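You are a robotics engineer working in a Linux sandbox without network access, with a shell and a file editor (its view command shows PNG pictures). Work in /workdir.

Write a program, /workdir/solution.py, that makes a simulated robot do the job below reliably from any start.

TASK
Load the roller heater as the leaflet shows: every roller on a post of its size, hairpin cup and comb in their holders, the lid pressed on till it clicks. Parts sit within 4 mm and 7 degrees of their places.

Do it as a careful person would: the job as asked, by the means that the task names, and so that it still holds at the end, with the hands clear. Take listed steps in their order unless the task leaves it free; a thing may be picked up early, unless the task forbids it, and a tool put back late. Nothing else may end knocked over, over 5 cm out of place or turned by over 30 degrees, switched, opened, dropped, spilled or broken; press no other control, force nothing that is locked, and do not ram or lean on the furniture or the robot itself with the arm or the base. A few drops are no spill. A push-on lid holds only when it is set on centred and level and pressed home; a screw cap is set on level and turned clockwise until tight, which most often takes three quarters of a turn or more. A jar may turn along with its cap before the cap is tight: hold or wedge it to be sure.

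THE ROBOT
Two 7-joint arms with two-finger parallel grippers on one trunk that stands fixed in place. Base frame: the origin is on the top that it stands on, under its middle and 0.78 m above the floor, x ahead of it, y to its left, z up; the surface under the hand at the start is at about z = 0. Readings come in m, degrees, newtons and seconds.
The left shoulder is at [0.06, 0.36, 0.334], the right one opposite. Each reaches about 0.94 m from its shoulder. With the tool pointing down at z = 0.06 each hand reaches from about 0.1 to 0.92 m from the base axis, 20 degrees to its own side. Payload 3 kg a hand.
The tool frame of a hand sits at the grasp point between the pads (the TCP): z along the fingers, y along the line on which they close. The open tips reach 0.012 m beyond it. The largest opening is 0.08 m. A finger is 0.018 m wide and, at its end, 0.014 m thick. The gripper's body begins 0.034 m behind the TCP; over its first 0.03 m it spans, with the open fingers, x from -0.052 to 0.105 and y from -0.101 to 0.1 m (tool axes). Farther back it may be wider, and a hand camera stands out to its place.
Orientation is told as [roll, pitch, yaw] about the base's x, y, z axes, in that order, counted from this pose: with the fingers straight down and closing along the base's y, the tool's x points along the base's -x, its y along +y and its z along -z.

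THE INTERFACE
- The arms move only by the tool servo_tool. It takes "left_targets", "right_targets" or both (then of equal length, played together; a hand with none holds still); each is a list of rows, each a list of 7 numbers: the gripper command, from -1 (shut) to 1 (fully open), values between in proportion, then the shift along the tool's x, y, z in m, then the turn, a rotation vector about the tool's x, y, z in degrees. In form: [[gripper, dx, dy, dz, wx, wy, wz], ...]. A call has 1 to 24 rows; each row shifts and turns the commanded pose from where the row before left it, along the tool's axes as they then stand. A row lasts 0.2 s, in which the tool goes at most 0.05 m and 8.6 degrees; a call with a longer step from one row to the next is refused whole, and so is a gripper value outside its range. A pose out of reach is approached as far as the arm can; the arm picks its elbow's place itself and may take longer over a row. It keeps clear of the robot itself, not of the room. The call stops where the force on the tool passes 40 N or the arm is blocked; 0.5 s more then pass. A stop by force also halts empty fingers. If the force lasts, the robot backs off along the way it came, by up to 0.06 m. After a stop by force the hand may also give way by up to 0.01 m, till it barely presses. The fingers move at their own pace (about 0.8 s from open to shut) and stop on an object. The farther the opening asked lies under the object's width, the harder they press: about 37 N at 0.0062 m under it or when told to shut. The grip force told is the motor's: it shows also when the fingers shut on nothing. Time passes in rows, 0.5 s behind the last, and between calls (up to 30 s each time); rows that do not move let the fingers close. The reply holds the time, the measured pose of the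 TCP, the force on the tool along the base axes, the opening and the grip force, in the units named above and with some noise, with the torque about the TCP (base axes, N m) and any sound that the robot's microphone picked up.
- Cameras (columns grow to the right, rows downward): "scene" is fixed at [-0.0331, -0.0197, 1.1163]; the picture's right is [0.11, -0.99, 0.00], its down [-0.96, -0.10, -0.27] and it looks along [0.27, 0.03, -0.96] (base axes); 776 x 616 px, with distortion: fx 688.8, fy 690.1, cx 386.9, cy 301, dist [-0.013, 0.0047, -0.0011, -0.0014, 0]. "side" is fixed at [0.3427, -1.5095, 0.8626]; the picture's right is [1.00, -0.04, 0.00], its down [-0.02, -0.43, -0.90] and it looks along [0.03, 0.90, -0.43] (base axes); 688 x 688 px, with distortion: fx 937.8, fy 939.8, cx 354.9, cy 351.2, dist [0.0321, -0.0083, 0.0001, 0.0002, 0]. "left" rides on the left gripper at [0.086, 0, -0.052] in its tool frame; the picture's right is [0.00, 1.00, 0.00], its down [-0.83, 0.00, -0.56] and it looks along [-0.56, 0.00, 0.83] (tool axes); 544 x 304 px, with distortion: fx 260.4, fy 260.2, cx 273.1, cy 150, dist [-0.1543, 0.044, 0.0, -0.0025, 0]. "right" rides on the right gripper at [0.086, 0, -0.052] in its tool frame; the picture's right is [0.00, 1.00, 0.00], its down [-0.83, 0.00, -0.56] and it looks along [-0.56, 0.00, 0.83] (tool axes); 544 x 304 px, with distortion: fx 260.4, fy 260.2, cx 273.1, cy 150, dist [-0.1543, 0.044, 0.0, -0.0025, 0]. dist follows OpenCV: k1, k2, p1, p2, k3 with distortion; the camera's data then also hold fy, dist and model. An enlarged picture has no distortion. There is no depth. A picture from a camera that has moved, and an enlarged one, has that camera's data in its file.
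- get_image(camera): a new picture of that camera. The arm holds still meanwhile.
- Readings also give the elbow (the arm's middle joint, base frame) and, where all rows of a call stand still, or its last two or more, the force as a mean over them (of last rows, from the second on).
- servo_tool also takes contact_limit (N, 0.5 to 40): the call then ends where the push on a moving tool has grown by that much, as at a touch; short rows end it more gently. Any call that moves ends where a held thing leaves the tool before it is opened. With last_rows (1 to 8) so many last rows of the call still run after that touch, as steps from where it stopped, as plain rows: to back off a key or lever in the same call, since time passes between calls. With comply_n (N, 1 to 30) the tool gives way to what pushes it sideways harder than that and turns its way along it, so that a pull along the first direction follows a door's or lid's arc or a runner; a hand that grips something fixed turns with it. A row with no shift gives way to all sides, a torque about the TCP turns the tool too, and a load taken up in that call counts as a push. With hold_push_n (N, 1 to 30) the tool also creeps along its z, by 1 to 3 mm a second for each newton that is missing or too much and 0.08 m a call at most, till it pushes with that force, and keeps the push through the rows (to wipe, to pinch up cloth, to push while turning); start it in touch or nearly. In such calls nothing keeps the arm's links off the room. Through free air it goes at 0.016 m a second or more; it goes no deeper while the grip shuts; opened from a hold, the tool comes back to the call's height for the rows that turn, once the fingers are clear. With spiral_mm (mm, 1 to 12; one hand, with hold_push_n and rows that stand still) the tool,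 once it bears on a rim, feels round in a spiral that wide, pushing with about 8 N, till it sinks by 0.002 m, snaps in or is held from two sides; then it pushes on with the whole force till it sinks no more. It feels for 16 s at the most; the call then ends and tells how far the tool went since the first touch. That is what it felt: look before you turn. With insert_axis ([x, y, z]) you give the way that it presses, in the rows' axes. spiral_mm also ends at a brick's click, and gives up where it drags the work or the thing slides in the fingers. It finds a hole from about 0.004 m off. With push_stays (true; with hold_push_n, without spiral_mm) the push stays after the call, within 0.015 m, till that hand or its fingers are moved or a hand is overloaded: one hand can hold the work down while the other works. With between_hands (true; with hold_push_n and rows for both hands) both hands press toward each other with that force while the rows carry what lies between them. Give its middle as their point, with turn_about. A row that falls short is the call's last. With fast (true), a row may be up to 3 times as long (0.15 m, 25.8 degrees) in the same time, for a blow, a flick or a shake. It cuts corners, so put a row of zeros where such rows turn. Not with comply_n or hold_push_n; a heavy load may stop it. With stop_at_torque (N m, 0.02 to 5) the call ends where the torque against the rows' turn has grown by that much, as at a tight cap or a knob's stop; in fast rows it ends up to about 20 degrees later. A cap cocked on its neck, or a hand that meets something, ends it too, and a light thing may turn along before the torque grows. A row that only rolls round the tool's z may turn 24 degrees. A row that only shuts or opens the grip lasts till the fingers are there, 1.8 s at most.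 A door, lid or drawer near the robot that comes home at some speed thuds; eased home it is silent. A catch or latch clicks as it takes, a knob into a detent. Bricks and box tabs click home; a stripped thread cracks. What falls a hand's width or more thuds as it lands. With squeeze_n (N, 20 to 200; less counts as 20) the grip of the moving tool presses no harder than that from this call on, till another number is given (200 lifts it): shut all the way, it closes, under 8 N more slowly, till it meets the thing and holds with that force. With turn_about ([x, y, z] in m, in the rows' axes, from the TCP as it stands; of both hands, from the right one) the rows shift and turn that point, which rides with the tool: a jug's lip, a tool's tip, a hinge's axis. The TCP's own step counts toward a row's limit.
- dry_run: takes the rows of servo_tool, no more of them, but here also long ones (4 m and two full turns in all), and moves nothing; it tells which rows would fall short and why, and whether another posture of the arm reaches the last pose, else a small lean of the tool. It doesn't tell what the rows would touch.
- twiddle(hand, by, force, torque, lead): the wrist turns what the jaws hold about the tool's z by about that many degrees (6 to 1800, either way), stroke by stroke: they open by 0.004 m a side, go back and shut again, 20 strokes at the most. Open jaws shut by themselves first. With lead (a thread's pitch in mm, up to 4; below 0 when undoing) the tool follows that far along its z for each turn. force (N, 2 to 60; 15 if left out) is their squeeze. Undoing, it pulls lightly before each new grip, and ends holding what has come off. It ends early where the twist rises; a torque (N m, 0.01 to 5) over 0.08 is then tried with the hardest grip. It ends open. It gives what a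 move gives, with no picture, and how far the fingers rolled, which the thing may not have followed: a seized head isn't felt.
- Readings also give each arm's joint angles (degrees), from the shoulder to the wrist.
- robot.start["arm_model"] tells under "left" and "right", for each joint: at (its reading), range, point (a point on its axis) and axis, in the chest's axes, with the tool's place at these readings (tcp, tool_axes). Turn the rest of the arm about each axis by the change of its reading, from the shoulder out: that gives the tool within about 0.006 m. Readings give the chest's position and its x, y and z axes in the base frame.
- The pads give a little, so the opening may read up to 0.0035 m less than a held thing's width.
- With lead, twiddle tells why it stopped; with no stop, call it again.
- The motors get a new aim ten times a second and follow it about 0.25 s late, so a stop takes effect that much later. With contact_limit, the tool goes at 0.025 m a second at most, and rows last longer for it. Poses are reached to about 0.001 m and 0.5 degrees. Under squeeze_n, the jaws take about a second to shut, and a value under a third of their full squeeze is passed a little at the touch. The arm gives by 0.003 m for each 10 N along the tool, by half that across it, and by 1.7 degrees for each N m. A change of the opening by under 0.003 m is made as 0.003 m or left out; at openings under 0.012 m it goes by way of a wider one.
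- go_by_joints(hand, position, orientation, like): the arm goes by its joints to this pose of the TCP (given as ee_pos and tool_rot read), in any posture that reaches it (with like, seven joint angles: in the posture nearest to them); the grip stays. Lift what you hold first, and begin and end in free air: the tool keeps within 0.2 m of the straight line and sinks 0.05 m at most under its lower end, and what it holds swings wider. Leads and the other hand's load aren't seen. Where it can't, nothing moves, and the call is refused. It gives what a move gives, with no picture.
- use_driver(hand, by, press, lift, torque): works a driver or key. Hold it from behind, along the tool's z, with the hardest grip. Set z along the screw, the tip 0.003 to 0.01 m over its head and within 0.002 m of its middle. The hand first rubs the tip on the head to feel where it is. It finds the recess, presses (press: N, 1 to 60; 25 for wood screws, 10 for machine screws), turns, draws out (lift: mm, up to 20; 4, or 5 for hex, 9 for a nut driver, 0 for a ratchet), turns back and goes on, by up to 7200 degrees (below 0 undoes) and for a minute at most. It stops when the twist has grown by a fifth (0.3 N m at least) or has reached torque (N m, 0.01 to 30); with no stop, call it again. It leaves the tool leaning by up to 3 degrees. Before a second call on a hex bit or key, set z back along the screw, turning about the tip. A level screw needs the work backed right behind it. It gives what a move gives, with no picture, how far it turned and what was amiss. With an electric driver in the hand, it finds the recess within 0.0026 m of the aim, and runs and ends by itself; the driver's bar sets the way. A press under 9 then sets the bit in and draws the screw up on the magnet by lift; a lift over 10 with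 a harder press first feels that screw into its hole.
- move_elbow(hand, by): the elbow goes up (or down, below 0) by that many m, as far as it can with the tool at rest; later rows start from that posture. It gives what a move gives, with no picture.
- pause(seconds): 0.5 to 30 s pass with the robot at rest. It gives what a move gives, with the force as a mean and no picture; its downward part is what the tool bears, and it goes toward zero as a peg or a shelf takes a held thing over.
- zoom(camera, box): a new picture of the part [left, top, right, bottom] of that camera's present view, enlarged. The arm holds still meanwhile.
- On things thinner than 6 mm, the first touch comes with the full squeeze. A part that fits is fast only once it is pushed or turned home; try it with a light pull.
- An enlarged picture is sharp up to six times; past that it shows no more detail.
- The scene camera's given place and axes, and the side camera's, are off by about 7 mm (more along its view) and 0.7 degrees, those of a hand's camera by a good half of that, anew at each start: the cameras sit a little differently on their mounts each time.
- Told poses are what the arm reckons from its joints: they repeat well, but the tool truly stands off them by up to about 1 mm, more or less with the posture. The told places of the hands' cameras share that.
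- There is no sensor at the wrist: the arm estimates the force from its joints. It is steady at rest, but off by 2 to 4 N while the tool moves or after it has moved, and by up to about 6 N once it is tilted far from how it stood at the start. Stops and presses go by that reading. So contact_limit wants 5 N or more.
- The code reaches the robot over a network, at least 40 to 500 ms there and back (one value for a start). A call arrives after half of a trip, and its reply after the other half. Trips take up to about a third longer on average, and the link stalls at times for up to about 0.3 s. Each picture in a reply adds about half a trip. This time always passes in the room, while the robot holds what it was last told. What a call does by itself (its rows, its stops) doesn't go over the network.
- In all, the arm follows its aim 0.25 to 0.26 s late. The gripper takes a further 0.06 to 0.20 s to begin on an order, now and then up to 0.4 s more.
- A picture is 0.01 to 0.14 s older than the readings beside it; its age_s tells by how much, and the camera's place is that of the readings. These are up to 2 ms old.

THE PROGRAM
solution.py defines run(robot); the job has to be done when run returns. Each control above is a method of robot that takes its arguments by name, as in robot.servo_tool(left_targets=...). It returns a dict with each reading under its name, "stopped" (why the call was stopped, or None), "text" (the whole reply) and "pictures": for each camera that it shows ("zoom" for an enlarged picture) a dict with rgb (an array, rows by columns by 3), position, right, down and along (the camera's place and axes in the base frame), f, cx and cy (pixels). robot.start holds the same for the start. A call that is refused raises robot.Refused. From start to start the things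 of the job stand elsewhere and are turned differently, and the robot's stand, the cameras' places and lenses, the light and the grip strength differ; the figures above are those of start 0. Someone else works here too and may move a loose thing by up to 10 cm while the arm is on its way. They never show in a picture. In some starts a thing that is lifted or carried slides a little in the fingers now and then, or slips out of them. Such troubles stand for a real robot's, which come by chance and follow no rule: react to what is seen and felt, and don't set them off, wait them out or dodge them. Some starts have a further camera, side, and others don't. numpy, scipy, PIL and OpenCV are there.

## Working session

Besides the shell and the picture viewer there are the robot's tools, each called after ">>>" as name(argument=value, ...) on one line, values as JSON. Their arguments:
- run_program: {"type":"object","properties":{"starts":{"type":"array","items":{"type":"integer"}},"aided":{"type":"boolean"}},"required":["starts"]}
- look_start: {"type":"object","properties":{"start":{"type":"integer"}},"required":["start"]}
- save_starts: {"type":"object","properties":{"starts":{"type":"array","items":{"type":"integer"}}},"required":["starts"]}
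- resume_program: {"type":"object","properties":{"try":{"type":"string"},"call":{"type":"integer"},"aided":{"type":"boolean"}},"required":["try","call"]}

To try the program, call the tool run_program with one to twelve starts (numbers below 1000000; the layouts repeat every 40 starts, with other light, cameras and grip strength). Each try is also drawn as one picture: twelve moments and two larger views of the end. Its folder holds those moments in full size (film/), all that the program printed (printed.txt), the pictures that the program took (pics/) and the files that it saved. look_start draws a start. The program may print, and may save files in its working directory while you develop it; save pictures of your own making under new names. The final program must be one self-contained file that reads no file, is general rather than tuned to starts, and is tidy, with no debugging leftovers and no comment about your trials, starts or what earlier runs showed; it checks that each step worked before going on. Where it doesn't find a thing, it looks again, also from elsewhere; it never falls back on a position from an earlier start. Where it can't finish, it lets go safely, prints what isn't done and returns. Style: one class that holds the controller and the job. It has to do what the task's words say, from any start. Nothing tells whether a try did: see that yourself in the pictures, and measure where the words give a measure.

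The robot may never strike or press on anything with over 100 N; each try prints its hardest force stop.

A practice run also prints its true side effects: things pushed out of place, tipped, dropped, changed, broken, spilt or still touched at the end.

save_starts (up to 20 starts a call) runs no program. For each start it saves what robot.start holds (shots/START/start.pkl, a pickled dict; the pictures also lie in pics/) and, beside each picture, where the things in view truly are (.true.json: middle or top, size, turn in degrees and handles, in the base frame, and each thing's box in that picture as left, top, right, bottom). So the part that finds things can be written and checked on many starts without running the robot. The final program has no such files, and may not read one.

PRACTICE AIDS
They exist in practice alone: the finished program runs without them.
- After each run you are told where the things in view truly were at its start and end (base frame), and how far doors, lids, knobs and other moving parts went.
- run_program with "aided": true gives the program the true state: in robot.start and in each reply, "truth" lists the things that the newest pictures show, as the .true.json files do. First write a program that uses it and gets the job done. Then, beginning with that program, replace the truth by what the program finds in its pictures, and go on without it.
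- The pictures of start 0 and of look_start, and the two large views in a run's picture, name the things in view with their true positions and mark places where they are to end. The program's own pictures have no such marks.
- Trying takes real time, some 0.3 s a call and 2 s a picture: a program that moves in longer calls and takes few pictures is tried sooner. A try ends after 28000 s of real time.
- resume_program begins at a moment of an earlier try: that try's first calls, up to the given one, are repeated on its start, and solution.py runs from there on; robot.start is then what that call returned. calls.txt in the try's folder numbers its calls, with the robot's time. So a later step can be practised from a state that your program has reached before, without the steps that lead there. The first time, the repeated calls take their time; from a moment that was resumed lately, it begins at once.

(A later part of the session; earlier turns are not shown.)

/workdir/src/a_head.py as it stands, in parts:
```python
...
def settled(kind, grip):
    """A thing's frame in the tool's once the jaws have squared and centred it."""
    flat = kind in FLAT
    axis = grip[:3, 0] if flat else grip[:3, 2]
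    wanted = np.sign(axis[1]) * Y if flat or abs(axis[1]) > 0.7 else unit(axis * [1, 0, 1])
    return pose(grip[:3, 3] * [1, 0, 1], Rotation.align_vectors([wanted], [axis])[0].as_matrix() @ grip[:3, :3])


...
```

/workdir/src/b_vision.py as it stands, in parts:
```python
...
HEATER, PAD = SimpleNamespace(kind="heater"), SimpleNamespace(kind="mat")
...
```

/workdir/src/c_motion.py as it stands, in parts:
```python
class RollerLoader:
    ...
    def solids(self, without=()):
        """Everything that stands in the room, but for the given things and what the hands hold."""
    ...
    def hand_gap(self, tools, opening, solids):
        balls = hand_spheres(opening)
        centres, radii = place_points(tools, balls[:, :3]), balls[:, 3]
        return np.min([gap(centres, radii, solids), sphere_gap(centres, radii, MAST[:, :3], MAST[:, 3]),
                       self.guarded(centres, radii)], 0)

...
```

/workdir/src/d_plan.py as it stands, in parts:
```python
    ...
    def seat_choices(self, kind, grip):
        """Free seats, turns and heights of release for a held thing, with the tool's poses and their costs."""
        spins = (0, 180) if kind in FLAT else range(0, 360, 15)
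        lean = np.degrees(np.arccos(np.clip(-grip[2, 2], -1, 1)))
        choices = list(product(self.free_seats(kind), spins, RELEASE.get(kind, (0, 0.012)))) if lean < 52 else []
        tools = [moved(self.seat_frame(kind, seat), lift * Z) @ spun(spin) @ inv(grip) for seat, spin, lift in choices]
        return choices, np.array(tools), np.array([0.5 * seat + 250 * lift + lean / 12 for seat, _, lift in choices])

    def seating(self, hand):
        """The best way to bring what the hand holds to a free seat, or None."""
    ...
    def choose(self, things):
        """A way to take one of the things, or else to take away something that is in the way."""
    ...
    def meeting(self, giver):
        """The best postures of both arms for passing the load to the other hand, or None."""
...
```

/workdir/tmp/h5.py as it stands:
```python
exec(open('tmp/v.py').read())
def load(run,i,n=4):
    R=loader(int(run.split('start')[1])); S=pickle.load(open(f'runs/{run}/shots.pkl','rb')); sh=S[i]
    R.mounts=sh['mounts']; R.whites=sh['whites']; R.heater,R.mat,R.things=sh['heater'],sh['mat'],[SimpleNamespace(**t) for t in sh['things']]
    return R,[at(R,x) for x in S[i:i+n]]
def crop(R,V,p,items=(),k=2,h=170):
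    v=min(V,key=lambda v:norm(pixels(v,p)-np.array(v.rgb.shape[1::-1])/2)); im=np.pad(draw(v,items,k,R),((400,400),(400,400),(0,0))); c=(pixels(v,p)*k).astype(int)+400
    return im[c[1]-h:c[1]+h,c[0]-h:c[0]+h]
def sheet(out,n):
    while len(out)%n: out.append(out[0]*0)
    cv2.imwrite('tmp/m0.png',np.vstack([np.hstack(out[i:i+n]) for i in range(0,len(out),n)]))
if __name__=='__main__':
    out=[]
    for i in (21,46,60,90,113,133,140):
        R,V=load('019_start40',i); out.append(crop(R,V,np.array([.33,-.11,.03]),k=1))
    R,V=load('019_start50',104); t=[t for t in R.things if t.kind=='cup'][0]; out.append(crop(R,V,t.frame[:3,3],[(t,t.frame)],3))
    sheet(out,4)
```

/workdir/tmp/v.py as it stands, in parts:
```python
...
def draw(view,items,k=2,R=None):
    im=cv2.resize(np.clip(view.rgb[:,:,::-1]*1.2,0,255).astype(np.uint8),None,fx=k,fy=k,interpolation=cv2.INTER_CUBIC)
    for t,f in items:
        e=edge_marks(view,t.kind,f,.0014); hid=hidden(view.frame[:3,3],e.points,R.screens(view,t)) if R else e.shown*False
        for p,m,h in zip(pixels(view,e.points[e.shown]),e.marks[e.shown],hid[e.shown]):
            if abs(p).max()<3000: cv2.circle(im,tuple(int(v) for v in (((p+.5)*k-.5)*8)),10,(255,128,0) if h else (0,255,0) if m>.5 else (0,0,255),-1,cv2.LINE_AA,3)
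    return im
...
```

```bash
cd /workdir; cat tmp/o1.txt | grep -v "^The" | cut -c1-170 | tail -n +11; for s in 207 213 217 216 218; do echo == $s; sed -n '/TAKE comb/,/TAKE lid/p' runs/022_start$s/log.txt | grep -v "CAUGHT\|SNAP" | awk 'NR<=13 || /limit.: 7/ && /stopped/ || !/^  #/' | cut -c1-175 | head -22; done
```

```text
7 seated 13 t 22 
8 seated 13 t 24 
9 seated 13 t 26   small [ 0.163 -0.271] LY  l c8.6 gap 6 room 35 lean 45 off [-0.006  0.    -0.019] 
10 seated 13 t 27   medium [ 0.168 -0.268] LY  l c10.2 gap 4 room 21 lean 27 off [-0.006  0.    -0.019] 
11 seated 13 t 30   medium [0.173 0.242] LY  r c10.7 gap 6 room 26 lean 9 off [-0.006  0.     0.019] | SETDOWN [ 0.45  -0.09   0.025] 
  comb [0.26 0.42]   r c8.5 gap 9 room 4 lean 8 off [ 0.005 -0.035  0.017] | seat lift 0.003 r c2.8 gap 7 room 64 lean 0 
12 seated 13 t 27 
13 seated 13 t 30 
14 seated 13 t 79   medium [ 0.203 -0.377]   l c8.6 gap 17 room 6 lean 24 | seat lift 0 l c5.5 gap 7 room 60 lean 24 
15 seated 13 t 59 
16 seated 13 t 80 
17 seated 13 t 70 
18 seated 13 t 22   small [ 0.179 -0.258] LY  l c9.9 gap 6 room 30 lean 9 off [-0.004  0.     0.019] | SETDOWN [ 0.27  -0.24   0.022] 
19 seated 13 t 27 
20 seated 13 t 22 
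21 seated 13 t 28   small [ 0.192 -0.392]   l c9.4 gap 17 room 23 lean 36 | seat lift 0.012 l c11.7 gap 3 room 69 lean 36 
  comb [0.21 0.32]   r c11.6 gap 21 room 29 lean 36 off [ 0.    -0.052  0.017] | seat lift 0.003 r c7.4 gap 7 room 3 lean 36 
22 seated 13 t 42   large [ 0.111 -0.222] LY  l c12.7 gap 5 room 29 lean 18 off [-0.007  0.     0.   ] | SETDOWN [ 0.415 -0.31   0.029] 
  comb [0.21 0.32]   r c11.6 gap 21 room 29 lean 36 off [ 0.    -0.052  0.017] | seat lift 0.003 r c7.4 gap 7 room 3 lean 36 
23 seated 13 t 22 
24 seated 13 t 24   small [ 0.196 -0.367]   l c8.4 gap 28 room 2 lean 24 | seat lift 0 l c6.3 gap 10 room 86 lean 24 
  small [ 0.178 -0.277] LY  r c10.1 gap 5 room 51 lean 45 off [-0.006  0.     0.019] | seat lift 0.012 r c11.3 gap 6 room 49 lean 45 
25 seated 13 t 19 
26 seated 13 t 31   medium [ 0.166 -0.229] LY  l c10.0 gap 5 room 40 lean 18 off [-0.001  0.     0.019] | SETDOWN [ 0.285 -0.26   0.025] 
  small [ 0.196 -0.347]   l c8.7 gap 8 room 9 lean 24 | seat lift 0 l c6.2 gap 10 room 86 lean 24 
  small [ 0.197 -0.4  ]   l c9.8 gap 17 room 19 lean 36 | seat lift 0.012 l c10.6 gap 5 room 59 lean 36 
27 seated 13 t 33   small [ 0.175 -0.284] LY  r c9.7 gap 6 room 46 lean 45 off [-0.006  0.     0.019] | seat lift 0 r c11.4 gap 3 room 57 lean 45 
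28 seated 13 t 42   small [ 0.173 -0.017] LY  r c7.5 gap 12 room 45 lean 0 off [-0.004  0.     0.019] | SETDOWN [ 0.33  -0.09   0.022] 
  comb [0.26 0.42]   r c8.5 gap 9 room 4 lean 8 off [ 0.005 -0.035  0.017] | seat lift 0.003 r c2.8 gap 7 room 64 lean 0 
29 seated 13 t 21 
30 seated 13 t 26   medium [ 0.167 -0.259] LY  l c9.2 gap 11 room 19 lean 27 off [-0.001  0.     0.019] | SETDOWN [ 0.285 -0.26   0.025] 
31 seated 13 t 24   medium [ 0.186 -0.286] LY  l c9.2 gap 12 room 22 lean 18 off [-0.001  0.     0.   ] | SETDOWN [ 0.278 -0.253  0.025] 
Setback: the right hand ended 70 mm from its goal (unreachable)
Setback: the left hand ended 70 mm from its goal (unreachable)
32 seated 13 t 33   small [0.179 0.005] LY  l c10.5 gap 6 room 0 lean 9 off [-0.004  0.     0.019] | SETDOWN [ 0.27  -0.16   0.022] 
33 seated 13 t 27   medium [ 0.163 -0.261] LY  l c6.0 gap 11 room 31 lean 36 off [-0.001  0.    -0.019] | SETDOWN [ 0.27  -0.2    0.025] 
34 seated 13 t 27 
35 seated 13 t 23   small [ 0.197 -0.347]   l c8.2 gap 26 room 10 lean 24 | seat lift 0 l c6.5 gap 10 room 83 lean 24 
36 seated 13 t 22 
37 seated 13 t 26 
38 seated 13 t 23 
39 seated 13 t 19 
== 207
TAKE comb [0.2604 0.3682 0.029 ]  right 8.3 0.0059 
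  #338 servo r {} t=588.8 p=[0.3983, -0.5972, 0.5314] rot=[0.0, -0.1, 0.0] F=[1.4, -0.7, -0.2] T=[-0.09, 0.15, -0.09] w=0.0211 g=0.0 stop=None []
  SIGHT comb moved [ 0.5 -3.5 -0. ] err  [0.94 1.  ]
  #344 servo r {} t=599.3 p=[0.2666, 0.3643, 0.0852] rot=[8.1, 0.2, 90.3] F=[0.0, -0.2, 0.1] T=[-0.18, 0.03, 0.04] w=0.0211 g=0.1 stop=None []
  SIGHT comb moved [ 0.4 -1.7 -0.1] err  [0.9 1. ]
  #346 servo r {} t=601.0 p=[0.2668, 0.3624, 0.0708] rot=[8.1, 0.2, 89.8] F=[-0.8, -0.2, 1.3] T=[-0.18, -0.12, -0.1] w=0.0211 g=0.0 stop=None []
  #347 servo r {'contact_limit': 10} t=602.9 p=[0.267, 0.3624, 0.0453] rot=[8.1, 0.2, 89.8] F=[0.1, 0.3, -0.2] T=[-0.25, 0.01, -0.03] w=0.0211 g=0.0 stop=None []
  #348 servo r {'squeeze_n': 40} t=604.3 p=[0.2654, 0.3627, 0.0456] rot=[8.3, 0.2, 89.9] F=[-2.5, 0.1, 0.9] T=[-0.19, 0.17, -0.09] w=0.0043 g=39.8 stop=None []
  #349 servo r {} t=606.9 p=[0.2663, 0.3635, 0.1556] rot=[8.0, 0.2, 89.8] F=[-0.9, -0.3, -0.7] T=[-0.21, -0.08, -0.24] w=0.0043 g=40.3 stop=None []
SEAT right 0 0.003 2.9 0.0062
  LOAD comb slid [0. 0. 0.] 0.0 err  [0.89 0.62]
  #353 servo r {} t=612.6 p=[0.26, 0.1342, 0.168] rot=[0.1, 0.3, 90.3] F=[-0.5, -0.1, -0.5] T=[-0.11, -0.04, -0.14] w=0.0043 g=39.8 stop=None []
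  #354 servo r {'contact_limit': 7} t=616.1 p=[0.2597, 0.1342, 0.1016] rot=[0.1, 0.3, 90.3] F=[-0.8, -0.4, -0.2] T=[-0.12, -0.06, 0.02] w=0.0043 g=40.7 stop=None []
  #355 servo r {'contact_limit': 7} t=617.7 p=[0.26, 0.1351, 0.0937] rot=[0.1, 0.2, 90.3] F=[0.6, 0.0, 0.1] T=[-0.11, -0.02, -0.1] w=0.0043 g=39.8 stop=stopped in row 4 (right
  #358 servo r {'contact_limit': 7} t=621.3 p=[0.2601, 0.1364, 0.0937] rot=[0.1, 0.3, 90.3] F=[-0.5, 0.4, -0.3] T=[-0.09, 0.06, -0.1] w=0.0043 g=40.1 stop=stopped in row 4 (ri
  #361 servo r {'contact_limit': 7} t=625.1 p=[0.2602, 0.1329, 0.0931] rot=[0.0, -0.1, 90.3] F=[-0.1, 0.0, 1.0] T=[-0.14, 0.11, -0.06] w=0.0043 g=39.7 stop=stopped in row 4 (r
  #364 servo r {'contact_limit': 7} t=628.8 p=[0.2604, 0.1337, 0.093] rot=[0.1, -0.1, 90.3] F=[-0.8, 0.1, 0.9] T=[-0.31, 0.09, -0.12] w=0.0043 g=40.1 stop=stopped in row 4 (ri
  #367 servo r {'contact_limit': 7} t=632.5 p=[0.258, 0.1336, 0.0929] rot=[0.0, 0.4, 90.3] F=[0.2, -0.3, 1.2] T=[-0.31, 0.09, -0.07] w=0.0043 g=40.0 stop=stopped in row 4 (rig
  #370 servo r {'contact_limit': 7} t=636.5 p=[0.2597, 0.1379, 0.0916] rot=[0.1, 0.2, 90.3] F=[0.5, 0.4, 0.2] T=[-0.27, 0.11, -0.05] w=0.0043 g=39.5 stop=stopped in row 4 (rig
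  #373 servo r {'contact_limit': 7} t=640.5 p=[0.2597, 0.1305, 0.0897] rot=[0.0, 0.1, 90.3] F=[0.2, -0.7, 1.0] T=[-0.08, 0.09, -0.18] w=0.0043 g=40.1 stop=stopped in row 4 (ri
  #376 servo r {'contact_limit': 7} t=644.1 p=[0.2617, 0.1355, 0.0962] rot=[0.0, 0.1, 90.3] F=[0.5, 0.2, -1.3] T=[-0.15, -0.02, -0.13] w=0.0043 g=39.8 stop=stopped in row 3 (r
  #379 servo r {'contact_limit': 7} t=647.9 p=[0.2585, 0.1313, 0.0897] rot=[0.1, 0.2, 90.3] F=[0.4, -0.5, 0.1] T=[-0.15, 0.02, -0.09] w=0.0043 g=40.3 stop=stopped in row 4 (ri
== 213
TAKE comb [0.257  0.3782 0.029 ]  right 8.4 0.0063 
  #361 servo r {} t=534.2 p=[0.3992, -0.5975, 0.5303] rot=[0.0, -0.1, 0.0] F=[0.7, 1.7, 1.5] T=[-0.21, 0.0, 0.05] w=0.0201 g=0.1 stop=None []
  SIGHT comb moved [ 0.7 -3.8  0. ] err  [1. 1.]
  #367 servo r {} t=543.6 p=[0.2631, 0.3751, 0.0854] rot=[8.1, 0.0, 89.9] F=[-0.3, 0.8, 1.1] T=[0.05, -0.14, 0.09] w=0.0201 g=0.0 stop=None []
  SIGHT comb moved [-0.   0.2 -0.1] err  [1. 1.]
  #369 servo r {} t=544.5 p=[0.2637, 0.3749, 0.0713] rot=[8.1, -0.1, 89.9] F=[0.1, 0.7, 0.7] T=[0.04, -0.17, 0.08] w=0.0201 g=0.0 stop=None []
  #370 servo r {'contact_limit': 10} t=546.0 p=[0.2626, 0.3742, 0.0447] rot=[8.1, 0.0, 89.9] F=[-0.3, -1.1, 3.1] T=[0.15, -0.05, -0.05] w=0.0201 g=0.0 stop=None []
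  #371 servo r {'squeeze_n': 40} t=547.0 p=[0.2627, 0.3749, 0.046] rot=[8.2, 0.0, 89.8] F=[-0.8, -0.2, 2.8] T=[0.03, 0.19, -0.1] w=0.0043 g=33.9 stop=None []
  #372 servo r {} t=548.5 p=[0.2623, 0.3744, 0.1552] rot=[8.1, 0.1, 89.9] F=[-0.3, 1.5, 0.5] T=[-0.12, -0.22, 0.08] w=0.0043 g=33.9 stop=None []
SEAT right 0 0.003 2.8 0.0066
  LOAD comb slid [0. 0. 0.] 0.0 err  [1.   0.54]
  #376 servo r {} t=553.6 p=[0.2556, 0.1436, 0.1677] rot=[0.0, 0.1, 90.0] F=[-1.4, 2.7, 1.2] T=[-0.2, -0.28, 0.02] w=0.0043 g=34.6 stop=None []
  #377 servo r {'contact_limit': 7} t=556.8 p=[0.2552, 0.1439, 0.1017] rot=[0.0, 0.0, 90.0] F=[-0.3, 1.6, 2.3] T=[-0.22, -0.11, 0.02] w=0.0043 g=33.8 stop=None []
  #378 servo r {'contact_limit': 7} t=558.1 p=[0.2557, 0.1444, 0.0934] rot=[0.0, -0.3, 89.9] F=[0.9, -1.1, 2.5] T=[0.19, 0.02, 0.06] w=0.0043 g=33.8 stop=stopped in row 4 (rig
  #381 servo r {'contact_limit': 7} t=561.0 p=[0.2555, 0.1463, 0.0923] rot=[0.0, -0.4, 89.9] F=[0.0, 0.9, 1.1] T=[0.08, -0.13, 0.08] w=0.0043 g=33.8 stop=stopped in row 4 (rig
  #384 servo r {'contact_limit': 7} t=564.0 p=[0.2555, 0.1426, 0.091] rot=[0.0, -0.3, 89.9] F=[-0.8, 0.0, 1.0] T=[-0.14, -0.14, 0.16] w=0.0043 g=33.9 stop=stopped in row 4 (ri
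  #387 servo r {'contact_limit': 7} t=566.9 p=[0.2558, 0.1439, 0.0903] rot=[0.0, -0.2, 89.9] F=[-1.1, -1.2, 1.3] T=[0.15, -0.12, 0.06] w=0.0043 g=33.4 stop=stopped in row 4 (r
  #390 servo r {'contact_limit': 7} t=570.0 p=[0.2541, 0.144, 0.0891] rot=[0.0, -0.3, 90.0] F=[0.8, 0.9, 0.4] T=[-0.1, 0.13, 0.03] w=0.0043 g=33.5 stop=stopped in row 4 (right
  #393 servo r {'contact_limit': 7} t=573.0 p=[0.2554, 0.1476, 0.0892] rot=[0.0, -0.3, 89.9] F=[1.0, -1.8, 1.9] T=[0.09, -0.03, 0.14] w=0.0043 g=34.0 stop=stopped in row 4 (ri
  #396 servo r {'contact_limit': 7} t=576.1 p=[0.2549, 0.14, 0.0881] rot=[0.0, -0.3, 90.0] F=[-0.4, -0.1, 0.8] T=[-0.1, -0.14, 0.09] w=0.0043 g=34.3 stop=stopped in row 4 (rig
  #399 servo r {'contact_limit': 7} t=579.1 p=[0.2559, 0.1459, 0.0885] rot=[0.1, -0.3, 89.9] F=[-0.1, -0.5, 2.4] T=[-0.08, 0.06, 0.03] w=0.0043 g=33.6 stop=stopped in row 4 (r
  #402 servo r {'contact_limit': 7} t=582.2 p=[0.254, 0.142, 0.0877] rot=[0.0, -0.3, 89.9] F=[0.0, 0.2, 0.9] T=[-0.08, -0.15, -0.05] w=0.0043 g=33.7 stop=stopped in row 4 (rig
== 217
TAKE comb [0.2591 0.3691 0.0289]  right 8.3 0.0061 
  #321 servo r {} t=493.2 p=[0.3988, -0.597, 0.5305] rot=[-0.1, 0.0, 0.1] F=[-1.2, -0.7, 0.0] T=[-0.06, -0.33, 0.28] w=0.0211 g=0.1 stop=None []
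  SIGHT comb moved [ 1.7 -0.2  0. ] err  [1. 1.]
  #327 servo r {} t=503.1 p=[0.2668, 0.368, 0.0859] rot=[8.1, 0.0, 90.2] F=[-0.4, 1.5, 0.5] T=[-0.2, -0.06, 0.21] w=0.0211 g=0.1 stop=None []
  SIGHT comb moved [-0.2 -0.   0.1] err  [1. 1.]
  #329 servo r {} t=504.3 p=[0.2668, 0.369, 0.071] rot=[8.1, -0.1, 90.1] F=[-1.7, 0.3, 0.8] T=[-0.19, -0.22, 0.14] w=0.0211 g=0.1 stop=None []
  #330 servo r {'contact_limit': 10} t=506.8 p=[0.2652, 0.3685, 0.0456] rot=[8.1, -0.1, 90.1] F=[-0.7, -1.2, 0.5] T=[0.08, -0.16, -0.02] w=0.0211 g=0.0 stop=None []
  #331 servo r {'squeeze_n': 40} t=508.1 p=[0.2647, 0.3688, 0.0457] rot=[8.3, -0.1, 90.1] F=[-3.1, -1.0, 0.0] T=[0.06, 0.05, 0.05] w=0.0044 g=26.5 stop=None []
  #332 servo r {} t=509.8 p=[0.2661, 0.3687, 0.1556] rot=[8.1, 0.0, 90.1] F=[-2.3, 0.9, -1.2] T=[-0.2, -0.17, 0.07] w=0.0044 g=26.4 stop=None []
SEAT right 0 0.003 2.9 0.0061
  LOAD comb slid [ 0.  -0.  -0.8] 1.2 err  [0.94 0.62]
  #336 servo r {} t=515.5 p=[0.2593, 0.1344, 0.1679] rot=[0.0, -1.4, 90.2] F=[-4.3, 0.7, 0.4] T=[-0.28, -0.37, 0.02] w=0.0044 g=26.2 stop=None []
  #337 servo r {'contact_limit': 7} t=518.8 p=[0.2591, 0.1347, 0.1013] rot=[0.0, -1.4, 90.2] F=[-3.2, -0.3, 1.0] T=[-0.02, -0.3, 0.4] w=0.0044 g=25.8 stop=None []
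  #338 servo r {'contact_limit': 7} t=520.3 p=[0.259, 0.1346, 0.0912] rot=[0.0, -1.4, 90.2] F=[-1.1, -0.2, 1.0] T=[-0.11, -0.19, 0.23] w=0.0044 g=25.8 stop=stopped in row 4 (r
  #341 servo r {'contact_limit': 7} t=523.6 p=[0.2593, 0.1362, 0.0909] rot=[0.0, -1.3, 90.2] F=[-1.1, 1.3, 0.2] T=[-0.2, -0.17, 0.25] w=0.0044 g=25.7 stop=stopped in row 4 (ri
  #344 servo r {'contact_limit': 7} t=527.0 p=[0.2587, 0.1328, 0.0877] rot=[0.0, -1.3, 90.2] F=[-1.6, 1.4, -0.6] T=[-0.2, -0.24, 0.19] w=0.0044 g=26.0 stop=stopped in row 4 (r
  #347 servo r {'contact_limit': 7} t=530.4 p=[0.2604, 0.1348, 0.0883] rot=[0.1, -1.3, 90.1] F=[-3.5, -0.9, 0.2] T=[0.05, -0.11, 0.19] w=0.0044 g=25.7 stop=stopped in row 4 (r
  #350 servo r {'contact_limit': 7} t=533.9 p=[0.2581, 0.1349, 0.0876] rot=[0.0, -1.3, 90.2] F=[-1.1, 1.6, 0.2] T=[-0.25, -0.34, 0.11] w=0.0044 g=25.7 stop=stopped in row 4 (r
  #353 servo r {'contact_limit': 7} t=537.5 p=[0.2589, 0.138, 0.087] rot=[0.0, -1.4, 90.2] F=[-2.3, -0.9, 0.1] T=[-0.03, -0.29, 0.18] w=0.0044 g=26.2 stop=stopped in row 4 (ri
  #356 servo r {'contact_limit': 7} t=541.2 p=[0.2595, 0.1318, 0.0856] rot=[0.0, -1.4, 90.2] F=[-1.9, 1.2, 1.5] T=[-0.3, -0.2, 0.2] w=0.0044 g=26.6 stop=stopped in row 4 (righ
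  #359 servo r {'contact_limit': 7} t=544.7 p=[0.2603, 0.1366, 0.0869] rot=[0.1, -1.3, 90.1] F=[-2.7, 1.0, 0.2] T=[-0.22, -0.17, 0.05] w=0.0044 g=25.5 stop=stopped in row 4 (r
  #362 servo r {'contact_limit': 7} t=548.3 p=[0.2579, 0.1334, 0.0863] rot=[-0.2, -1.5, 90.1] F=[-0.6, 0.6, 0.3] T=[-0.04, -0.29, 0.3] w=0.0044 g=25.6 stop=stopped in row 4 (r
== 216
TAKE comb [0.2609 0.3697 0.0289]  right 8.0 0.0071 
  #401 servo r {} t=592.8 p=[0.3985, -0.5971, 0.5311] rot=[0.2, 0.1, 0.1] F=[0.3, -0.3, 0.9] T=[-0.02, 0.18, 0.03] w=0.0214 g=0.1 stop=None []
  SIGHT comb moved [-1.3 -0.8  0. ] err  [1. 1.]
  #407 servo r {} t=600.7 p=[0.2647, 0.3688, 0.0855] rot=[7.9, 0.1, 90.1] F=[-1.8, -1.2, 0.1] T=[0.11, -0.02, 0.07] w=0.0214 g=0.0 stop=None []
  SIGHT comb moved [0.1 0.  0. ] err  [0.98 1.  ]
  #409 servo r {} t=601.8 p=[0.2649, 0.3692, 0.0707] rot=[7.9, 0.0, 90.1] F=[1.6, 0.5, 0.7] T=[-0.03, 0.18, 0.16] w=0.0214 g=0.0 stop=None []
  #410 servo r {'contact_limit': 10} t=603.4 p=[0.2644, 0.3692, 0.0454] rot=[7.9, 0.0, 90.2] F=[-1.9, -0.1, 0.4] T=[0.07, -0.12, 0.13] w=0.0214 g=0.1 stop=None []
  #411 servo r {'squeeze_n': 40} t=604.6 p=[0.2639, 0.3691, 0.0451] rot=[8.0, 0.0, 90.2] F=[-5.0, -1.8, 0.8] T=[0.3, -0.15, 0.03] w=0.0042 g=44.1 stop=None []
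  #412 servo r {} t=606.3 p=[0.2651, 0.3683, 0.1549] rot=[7.9, 0.1, 90.1] F=[-0.1, 0.6, -0.6] T=[-0.05, 0.01, 0.09] w=0.0042 g=44.3 stop=None []
SEAT right 0 0.003 3.0 0.0056
  LOAD comb slid [ 0.  -0.   1.6] 0.9 err  [0.94 0.62]
  #416 servo r {} t=611.7 p=[0.2596, 0.1361, 0.1673] rot=[-0.2, 0.8, 90.0] F=[-1.0, -1.3, -0.1] T=[0.13, 0.0, 0.01] w=0.0042 g=44.0 stop=None []
  #417 servo r {'contact_limit': 7} t=614.9 p=[0.2595, 0.1365, 0.1032] rot=[-0.2, 0.7, 90.0] F=[0.5, -1.0, 0.9] T=[0.18, 0.07, 0.09] w=0.0042 g=43.7 stop=None []
  #418 servo r {'contact_limit': 7} t=616.4 p=[0.2592, 0.1362, 0.0932] rot=[-0.1, 0.8, 90.0] F=[1.0, -1.1, 0.9] T=[0.14, 0.12, -0.03] w=0.0042 g=43.7 stop=stopped in row 4 (ri
  #421 servo r {'contact_limit': 7} t=619.5 p=[0.259, 0.1381, 0.0935] rot=[-0.2, 0.7, 90.0] F=[1.0, 0.6, 0.9] T=[-0.09, 0.13, 0.05] w=0.0042 g=43.2 stop=stopped in row 4 (righ
  COMBFIT [0.94 1.  ] [-0.0086 -0.0222  0.0045] 0.0 None
  COMBFIT [0.07 1.  ] [0.0039 2.3771 6.9954] 0.117 None
  COMBFIT [0.08 1.  ] [ 0.0017 -2.505   6.9975] -0.117 None
SURVEY shots 130 133 missing {} seated 12
TAKE lid [0.4645 0.401  0.0524]  left 1.0 0.0333 
== 218
TAKE comb [0.2599 0.3693 0.029 ]  right 8.0 0.0071 
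  #340 servo r {} t=588.8 p=[0.3991, -0.5974, 0.5314] rot=[0.1, -0.1, -0.1] F=[-0.3, 0.3, 1.3] T=[0.05, 0.05, 0.03] w=0.0211 g=0.1 stop=None []
  SIGHT comb moved [ 0.3 -0.5  0. ] err  [1. 1.]
  #346 servo r {} t=599.8 p=[0.2656, 0.3687, 0.0858] rot=[8.1, -0.2, 89.8] F=[-0.9, 0.3, 1.5] T=[0.05, -0.06, 0.04] w=0.0211 g=0.1 stop=None []
  SIGHT comb moved [0.1 0.1 0.1] err  [1. 1.]
  #348 servo r {} t=601.3 p=[0.2654, 0.3692, 0.0715] rot=[8.1, -0.2, 89.8] F=[-0.3, -0.2, 2.6] T=[0.09, 0.04, 0.16] w=0.0211 g=0.2 stop=None []
  #349 servo r {'contact_limit': 10} t=603.2 p=[0.2657, 0.3691, 0.0461] rot=[8.1, -0.2, 89.8] F=[0.2, 0.1, 1.5] T=[-0.02, 0.12, 0.14] w=0.0211 g=0.1 stop=None []
  #350 servo r {'squeeze_n': 40} t=604.6 p=[0.2653, 0.3688, 0.0456] rot=[8.2, -0.2, 89.9] F=[-1.1, -0.1, 1.7] T=[0.08, 0.22, 0.13] w=0.0043 g=30.6 stop=None []
  #351 servo r {} t=606.5 p=[0.2652, 0.3687, 0.1559] rot=[8.1, -0.1, 89.8] F=[-1.9, 0.3, 0.3] T=[-0.04, -0.11, 0.0] w=0.0043 g=30.6 stop=None []
SEAT right 0 0.003 2.9 0.006
  LOAD comb slid [0. 0. 0.] 0.0 err  [1.   0.69]
  #355 servo r {} t=612.5 p=[0.2594, 0.1352, 0.1692] rot=[0.0, 0.0, 90.3] F=[-0.5, -1.3, 1.4] T=[0.25, 0.01, 0.01] w=0.0043 g=29.7 stop=None []
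  #356 servo r {'contact_limit': 7} t=615.9 p=[0.2597, 0.1352, 0.1024] rot=[0.0, 0.0, 90.3] F=[-0.6, 0.8, 3.3] T=[0.03, 0.01, 0.09] w=0.0043 g=29.9 stop=None []
  #357 servo r {'contact_limit': 7} t=617.6 p=[0.2598, 0.1352, 0.0917] rot=[0.0, 0.0, 90.3] F=[0.8, -1.6, 4.1] T=[0.14, 0.08, -0.14] w=0.0043 g=30.2 stop=stopped in row 4 (rig
  #360 servo r {'contact_limit': 7} t=621.4 p=[0.2597, 0.1376, 0.0924] rot=[-0.1, -0.3, 90.3] F=[-1.8, -0.2, 0.4] T=[0.14, -0.17, 0.13] w=0.0043 g=30.2 stop=stopped in row 4 (
  COMBFIT [0.51 1.  ] [ 0.0072  0.8889 -0.0161] -0.0 None
  COMBFIT [0.05 1.  ] [0.0003 2.9305 6.9985] 0.117 None
  COMBFIT [0.07 1.  ] [ 0.0027 -1.0942  6.9987] -0.117 None
SURVEY shots 109 112 missing {} seated 12
TAKE lid [0.4631 0.3971 0.0523]  left 1.1 0.0338 
```

```bash
cd /workdir; sed -n '/TAKE comb/,/TAKE lid/p' runs/022_start207/log.txt | grep -v "CAUGHT" | sed -n '13,75p' | cut -c1-140 | awk '{print $1,$5,$6,$7,$8,$9,$10,$11,$12,$13,$14,$15}' | head -50; sed -n '/TAKE comb/,$p' runs/022_start207/log.txt | grep -vE "^  #|CAUGHT" | cut -c1-150 | head -40; python - <<'EOF'
import pickle
for s in (207,213,217,216,218):
    S=pickle.load(open(f'/workdir/runs/022_start{s}/shots.pkl','rb')); print(s,[(i,x['tag']) for i,x in enumerate(S) if 'comb' in x['tag']][:8], S[-1]['heater'][:2,3]*1000, S[-1]['heater'][1,0]*57.3)
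EOF
```

```text
SNAP comb          
LOAD 0. 0.] 0.0 err [0.89 0.62]     
#353 t=612.6 p=[0.26, 0.1342, 0.168] rot=[0.1, 0.3, 90.3] F=[-0.5, -0.1, -0.5] T=[-0.11,
#354 7} t=616.1 p=[0.2597, 0.1342, 0.1016] rot=[0.1, 0.3, 90.3] F=[-0.8, -0.4, -0.2]
#355 7} t=617.7 p=[0.26, 0.1351, 0.0937] rot=[0.1, 0.2, 90.3] F=[0.6, 0.0, 0.1]
#356 t=618.7 p=[0.2599, 0.1355, 0.1022] rot=[0.1, 0.3, 90.3] F=[0.0, 0.3, -1.4] T=[-0.17,
#357 7} t=619.7 p=[0.2598, 0.1355, 0.1021] rot=[0.1, 0.3, 90.3] F=[0.1, 0.5, -1.3]
#358 7} t=621.3 p=[0.2601, 0.1364, 0.0937] rot=[0.1, 0.3, 90.3] F=[-0.5, 0.4, -0.3]
#359 t=622.4 p=[0.26, 0.1359, 0.1021] rot=[0.1, 0.3, 90.3] F=[-0.2, 0.1, 0.1] T=[-0.12,
#360 7} t=623.4 p=[0.26, 0.1323, 0.1027] rot=[0.1, 0.3, 90.3] F=[-0.5, 0.1, 0.8]
#361 7} t=625.1 p=[0.2602, 0.1329, 0.0931] rot=[0.0, -0.1, 90.3] F=[-0.1, 0.0, 1.0]
#362 t=626.2 p=[0.26, 0.1327, 0.1015] rot=[0.1, -0.1, 90.3] F=[-0.2, -0.4, 0.8] T=[-0.13,
#363 7} t=627.2 p=[0.2612, 0.134, 0.1018] rot=[0.1, -0.1, 90.3] F=[-0.2, -0.4, 0.9]
#364 7} t=628.8 p=[0.2604, 0.1337, 0.093] rot=[0.1, -0.1, 90.3] F=[-0.8, 0.1, 0.9]
#365 t=629.9 p=[0.2604, 0.1334, 0.1021] rot=[0.0, -0.1, 90.3] F=[0.6, -0.7, -0.9] T=[-0.08,
#366 7} t=630.9 p=[0.2584, 0.1338, 0.102] rot=[0.0, -0.1, 90.3] F=[0.1, -0.9, -0.9]
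#367 7} t=632.5 p=[0.258, 0.1336, 0.0929] rot=[0.0, 0.4, 90.3] F=[0.2, -0.3, 1.2]
#368 t=633.7 p=[0.2577, 0.1333, 0.1029] rot=[0.0, 0.4, 90.3] F=[0.3, 0.8, 0.3] T=[-0.28,
#369 7} t=634.8 p=[0.2591, 0.1377, 0.103] rot=[0.0, 0.4, 90.3] F=[-0.7, -0.6, -0.1]
#370 7} t=636.5 p=[0.2597, 0.1379, 0.0916] rot=[0.1, 0.2, 90.3] F=[0.5, 0.4, 0.2]
#371 t=637.6 p=[0.2595, 0.1373, 0.1024] rot=[0.0, 0.2, 90.3] F=[0.4, -0.3, -1.7] T=[-0.16,
#372 7} t=638.7 p=[0.2597, 0.1305, 0.1026] rot=[0.0, 0.1, 90.2] F=[0.7, -0.1, -0.3]
#373 7} t=640.5 p=[0.2597, 0.1305, 0.0897] rot=[0.0, 0.1, 90.3] F=[0.2, -0.7, 1.0]
#374 t=641.5 p=[0.2596, 0.1301, 0.1019] rot=[0.1, 0.2, 90.3] F=[0.4, -0.2, -0.7] T=[-0.21,
#375 7} t=642.6 p=[0.2614, 0.1352, 0.1028] rot=[0.0, 0.2, 90.3] F=[-0.4, 0.1, 0.3]
#376 7} t=644.1 p=[0.2617, 0.1355, 0.0962] rot=[0.0, 0.1, 90.3] F=[0.5, 0.2, -1.3]
#377 t=645.2 p=[0.2616, 0.1344, 0.1019] rot=[0.1, 0.2, 90.3] F=[-0.6, 0.3, -0.5] T=[-0.26,
#378 7} t=646.2 p=[0.258, 0.1318, 0.1019] rot=[0.0, 0.1, 90.3] F=[-0.4, -0.3, 0.6]
#379 7} t=647.9 p=[0.2585, 0.1313, 0.0897] rot=[0.1, 0.2, 90.3] F=[0.4, -0.5, 0.1]
#380 t=649.1 p=[0.2584, 0.1306, 0.1033] rot=[0.0, 0.2, 90.3] F=[-0.3, 0.3, 0.1] T=[-0.24,
#381 7} t=650.1 p=[0.2612, 0.1316, 0.1028] rot=[0.1, 0.2, 90.3] F=[0.4, 0.1, 0.9]
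#382 7} t=651.6 p=[0.2614, 0.1321, 0.0964] rot=[0.0, 0.1, 90.3] F=[0.0, 0.3, 0.9]
#383 t=652.7 p=[0.2613, 0.1308, 0.1023] rot=[0.1, 0.2, 90.3] F=[0.4, 0.9, -0.6] T=[-0.25,
#384 7} t=653.7 p=[0.258, 0.1352, 0.102] rot=[0.0, 0.2, 90.3] F=[0.5, 0.0, -0.8]
#385 7} t=655.5 p=[0.2583, 0.1362, 0.09] rot=[0.0, 0.1, 90.3] F=[0.0, 0.4, 0.7]
#386 t=656.5 p=[0.258, 0.1346, 0.1018] rot=[0.1, 0.2, 90.3] F=[1.2, -0.1, -0.5] T=[-0.22,
#387 7} t=657.6 p=[0.2598, 0.1391, 0.1024] rot=[0.0, 0.1, 90.3] F=[0.1, 0.1, -0.1]
#388 7} t=659.4 p=[0.2597, 0.1392, 0.0898] rot=[0.0, 0.1, 90.3] F=[0.3, -0.1, 0.3]
#389 t=660.4 p=[0.2593, 0.1381, 0.1024] rot=[0.0, 0.2, 90.3] F=[-1.3, -0.6, -0.2] T=[-0.13,
#390 7} t=661.7 p=[0.2599, 0.1277, 0.1021] rot=[0.0, 0.1, 90.3] F=[0.9, -0.5, 0.5]
#391 7} t=663.5 p=[0.2599, 0.1274, 0.0879] rot=[0.0, 0.2, 90.2] F=[-0.3, 0.5, 0.2]
#392 t=664.6 p=[0.2597, 0.1265, 0.1022] rot=[0.1, 0.2, 90.3] F=[0.7, 1.3, -0.7] T=[-0.32,
Setback: does not go into its seat     
#393 t=666.0 p=[0.2593, 0.1252, 0.1657] rot=[0.0, 0.2, 90.3] F=[0.0, -0.3, -0.1] T=[-0.16,
SEAT 4.5 0.0061         
SNAP comb          
LOAD 0. 0.] 0.0 err [0.99 0.65]     
#397 t=673.9 p=[0.2594, 0.1354, 0.1682] rot=[0.0, 0.1, -90.1] F=[0.1, -0.2, -1.0] T=[-0.12,
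#398 7} t=677.4 p=[0.2596, 0.1346, 0.1022] rot=[0.1, 0.1, -90.1] F=[0.0, 0.2, 0.0]
#399 7} t=679.2 p=[0.2595, 0.1349, 0.0884] rot=[0.0, 0.1, -90.1] F=[0.4, 0.0, 0.7]
TAKE comb [0.2604 0.3682 0.029 ]  right 8.3 0.0059 
  SNAP 105 right take comb
  SIGHT comb moved [ 0.5 -3.5 -0. ] err  [0.94 1.  ]
  SNAP 106 right take comb
  SIGHT comb moved [ 0.4 -1.7 -0.1] err  [0.9 1. ]
SEAT right 0 0.003 2.9 0.0062
  SNAP 107 right seat comb
  LOAD comb slid [0. 0. 0.] 0.0 err  [0.89 0.62]
Setback: the comb part does not go into its seat
SEAT right 0 0.003 4.5 0.0061
  SNAP 108 right seat comb
  LOAD comb slid [0. 0. 0.] 0.0 err  [0.99 0.65]
  SNAP 109 left combcheck
  COMBFIT [0.08 1.  ] [-0.0007 -0.0003  0.0007] 0.0 None
  COMBFIT [0.19 1.  ] [-0.0055  1.8037  7.006 ] 0.117 None
  COMBFIT [0.71 1.  ] [-0.0214 -1.4196  7.0236] -0.117 None
Setback: one end of the comb has stayed up
SURVEY shots 110 113 missing {} seated 11
TAKE comb [0.2599 0.1316 0.07  ]  right 5.8 0.0108 
  SNAP 114 right take comb
Setback: the comb part is not as it was
SURVEY shots 115 118 missing {} seated 11
TAKE comb [0.2599 0.1316 0.07  ]  left 6.3 0.0109 
  SNAP 119 left take comb
  SIGHT comb moved [ 0.2 -7.2 -0.1] err  [0.9 1. ]
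  SNAP 120 left take comb
  SIGHT comb moved [-1.5 -0.2  0. ] err  [0.68 1.  ]
SETDOWN
SURVEY shots 121 124 missing {} seated 11
TAKE comb [ 0.2714 -0.1979  0.0277]  left 3.0 0.0311 
  SNAP 125 left take comb
  SIGHT comb moved [-0.8 -0.9 -0. ] err  [1. 1.]
  SNAP 126 left take comb
  SIGHT comb moved [-0.1  0.1 -0.1] err  [1. 1.]
SETDOWN
SURVEY shots 127 130 missing {} seated 11
TAKE comb [ 0.271  -0.1987  0.0274]  left 3.0 0.0309 
  SNAP 131 left take comb
  SIGHT comb moved [-0.6 -1.3 -0. ] err  [1. 1.]
  SNAP 132 left take comb
207 [(105, 'take comb'), (106, 'take comb'), (107, 'seat comb'), (108, 'seat comb'), (109, 'combcheck'), (114, 'take comb'), (119, 'take comb'), (120, 'take comb')] [345.85276742  89.71296251] 0.17915770905008688
213 [(108, 'take comb'), (109, 'take comb'), (110, 'seat comb'), (111, 'combcheck')] [341.16130816  98.54658371] -0.0347784406902466
217 [(102, 'take comb'), (103, 'take comb'), (104, 'seat comb'), (105, 'combcheck')] [345.22020781  90.30567381] 0.12200996840572437
216 [(126, 'take comb'), (127, 'take comb'), (128, 'seat comb'), (129, 'combcheck')] [345.29993441  90.36118833] -0.14585036918208322
218 [(105, 'take comb'), (106, 'take comb'), (107, 'seat comb'), (108, 'combcheck')] [345.52658131  90.25128601] 0.0640858948094985
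```

```bash
cd /workdir; cat > tmp/h11.py <<'EOF'
__name__='x'; exec(open('tmp/h5.py').read())
out=[]
for run,i in (('022_start207',107),('022_start213',110),('022_start217',104),('022_start207',106),('022_start213',109),('022_start207',109)):
    R,V=load(run,i,1); sh=pickle.load(open(f'runs/{run}/shots.pkl','rb'))[i]; comb=[t for t in R.things if t.kind=='comb'][0]
    items=[(HEATER,R.heater)]+[(comb,sh['tools'][h]@g) for h,(k,g) in sh['loads'].items()]
    if not sh['loads']: items.append((comb,comb.frame))
    im=draw(V[0],items,3); out.append(cv2.resize(im[:,816-345:816+345],(453,600),interpolation=cv2.INTER_AREA))
sheet(out,3)
EOF
python tmp/h11.py
```

```text
(no output)
```

View /workdir/tmp/m0.png

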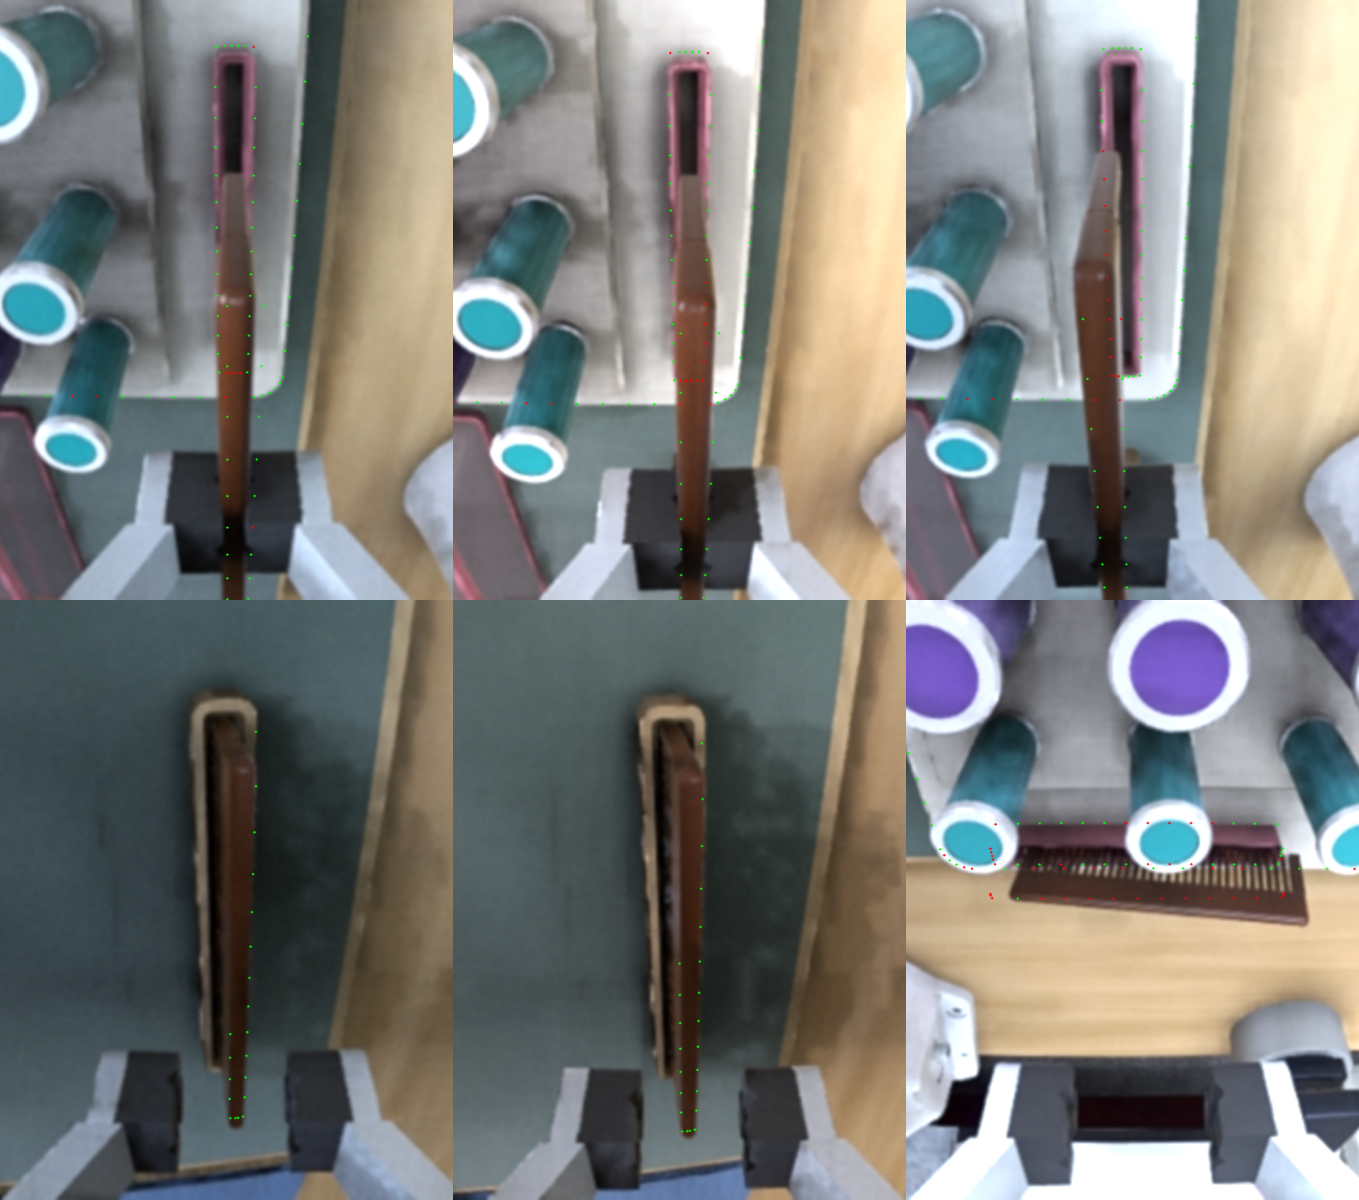

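```bash
cd /workdir; export OMP_NUM_THREADS=1; sed -n '/SNAP 120/,/SNAP 131/p' runs/022_start207/log.txt | cut -c1-150 | head -24; cat > tmp/h12.py <<'EOF'
__name__='x'; exec(open('tmp/h5.py').read())
R,V=load('022_start207',126,1); comb=[t for t in R.things if t.kind=='comb'][0]
print(comb.frame,[ (t.kind,t.seat) for t in R.things])
p=R.choose([comb]); print(p.hand,p.cost,p.grasp)
grip=settled('comb',inv(p.grasp)); R.load[p.hand]=SimpleNamespace(thing=comb,grip=grip,width=.0043,breadth=.005,clear_of=None,passed=False)
ch,tools,costs=R.seat_choices('comb',grip); print(ch,costs,R.hand_gap(tools,.011,R.solids()))
print(R.seating(p.hand)); m=R.meeting(p.hand); print(m and m.cost)
EOF
python tmp/h12.py
```

```text
  SNAP 120 left take comb
  SIGHT comb moved [-1.5 -0.2  0. ] err  [0.68 1.  ]
  #434 servo l {} t=734.3 p=[0.2591, 0.0914, 0.1159] rot=[-0.1, 6.8, 90.8] F=[-1.3, 0.5, -0.4] T=[-0.12, -0.15, -0.06] w=0.0207 g=0.1 stop=None []
  #435 servo l {'contact_limit': 10} t=736.2 p=[0.259, 0.0917, 0.0909] rot=[-0.1, 6.8, 90.8] F=[-1.7, 0.7, 1.4] T=[-0.19, -0.17, -0.26] w=0.0207 g=0.0
  #436 servo l {'squeeze_n': 40} t=737.9 p=[0.259, 0.0916, 0.091] rot=[-0.1, 6.8, 90.7] F=[-1.2, 0.7, 1.3] T=[-0.2, -0.17, -0.29] w=0.0043 g=39.8 stop
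  #437 servo l {} t=739.7 p=[0.2582, 0.0911, 0.2005] rot=[0.0, 6.5, 90.6] F=[-1.2, -0.8, 2.0] T=[0.09, -0.21, -0.26] w=0.0043 g=40.0 stop=None []
SETDOWN
  #439 servo l {} t=746.2 p=[0.2694, -0.1633, 0.0611] rot=[0.0, 0.1, -89.1] F=[-2.5, -0.1, -1.2] T=[0.01, -0.3, -0.14] w=0.0043 g=39.4 stop=None []
  #440 servo l {'contact_limit': 6} t=748.1 p=[0.2697, -0.1642, 0.0445] rot=[0.1, -0.3, -89.1] F=[-2.7, 1.0, 0.8] T=[-0.11, -0.36, -0.12] w=0.0043 g=4
  #441 servo l {} t=749.3 p=[0.2695, -0.1631, 0.0447] rot=[0.0, 0.2, -89.1] F=[-2.5, 1.0, 0.0] T=[-0.19, -0.46, -0.18] w=0.0172 g=0.1 stop=None []
  #442 servo l {} t=750.8 p=[0.2694, -0.1634, 0.0944] rot=[0.1, 0.2, -89.1] F=[-2.2, -0.5, -0.7] T=[0.05, -0.19, -0.32] w=0.0172 g=0.1 stop=None []
SURVEY shots 121 124 missing {} seated 11
TAKE comb [ 0.2714 -0.1979  0.0277]  left 3.0 0.0311 
  #449 servo l {} t=761.7 p=[0.3982, 0.5971, 0.5303] rot=[-0.1, 0.1, -0.1] F=[-2.0, -0.5, -0.3] T=[0.03, -0.28, -0.16] w=0.0211 g=0.1 stop=None []
  SNAP 125 left take comb
  SIGHT comb moved [-0.8 -0.9 -0. ] err  [1. 1.]
  #454 servo l {} t=769.9 p=[0.2701, -0.1983, 0.0854] rot=[0.1, -0.3, -88.7] F=[-2.5, 0.4, -0.1] T=[-0.09, -0.3, -0.31] w=0.0211 g=0.1 stop=None []
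  SNAP 126 left take comb
  SIGHT comb moved [-0.1  0.1 -0.1] err  [1. 1.]
  #456 servo l {} t=771.4 p=[0.2702, -0.198, 0.0701] rot=[0.1, -0.4, -88.7] F=[-2.0, 0.3, 0.2] T=[-0.14, -0.24, -0.19] w=0.0211 g=0.0 stop=None []
  #457 servo l {'contact_limit': 10} t=773.2 p=[0.2701, -0.1978, 0.045] rot=[0.1, -0.4, -88.7] F=[-2.0, 0.9, -1.3] T=[-0.18, -0.16, -0.16] w=0.0211 g=
  #458 servo l {'squeeze_n': 40} t=775.4 p=[0.2702, -0.1988, 0.0451] rot=[0.1, -0.4, -88.7] F=[-1.5, 0.8, -1.4] T=[-0.22, -0.13, -0.25] w=0.0043 g=39.
  #459 servo l {} t=777.3 p=[0.2704, -0.1982, 0.1543] rot=[0.0, -0.3, -88.7] F=[-0.3, 1.0, 0.2] T=[-0.15, -0.16, -0.19] w=0.0043 g=40.0 stop=None []
SETDOWN
[[-1.    0.02 -0.    0.27]
 [-0.02 -1.    0.01 -0.2 ]
 [-0.    0.01  1.    0.03]
 [ 0.    0.    0.    1.  ]] [('large', 0), ('large', 1), ('large', 2), ('large', 3), ('medium', 1), ('medium', 0), ('medium', 2), ('small', 0), ('small', 1), ('small', 2), ('cup', 0), ('comb', None), ('lid', None)]
left 2.9828122642279915 [[-0.   -1.    0.    0.  ]
 [-1.    0.    0.    0.  ]
 [ 0.    0.   -1.    0.02]
 [ 0.    0.    0.    1.  ]]
[(0, 0, 0), (0, 0, 0.003), (0, 0, 0.006), (0, 180, 0), (0, 180, 0.003), (0, 180, 0.006)] [0.   0.75 1.5  0.   0.75 1.5 ] [0.   0.01 0.01 0.   0.01 0.01]
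None
None
```

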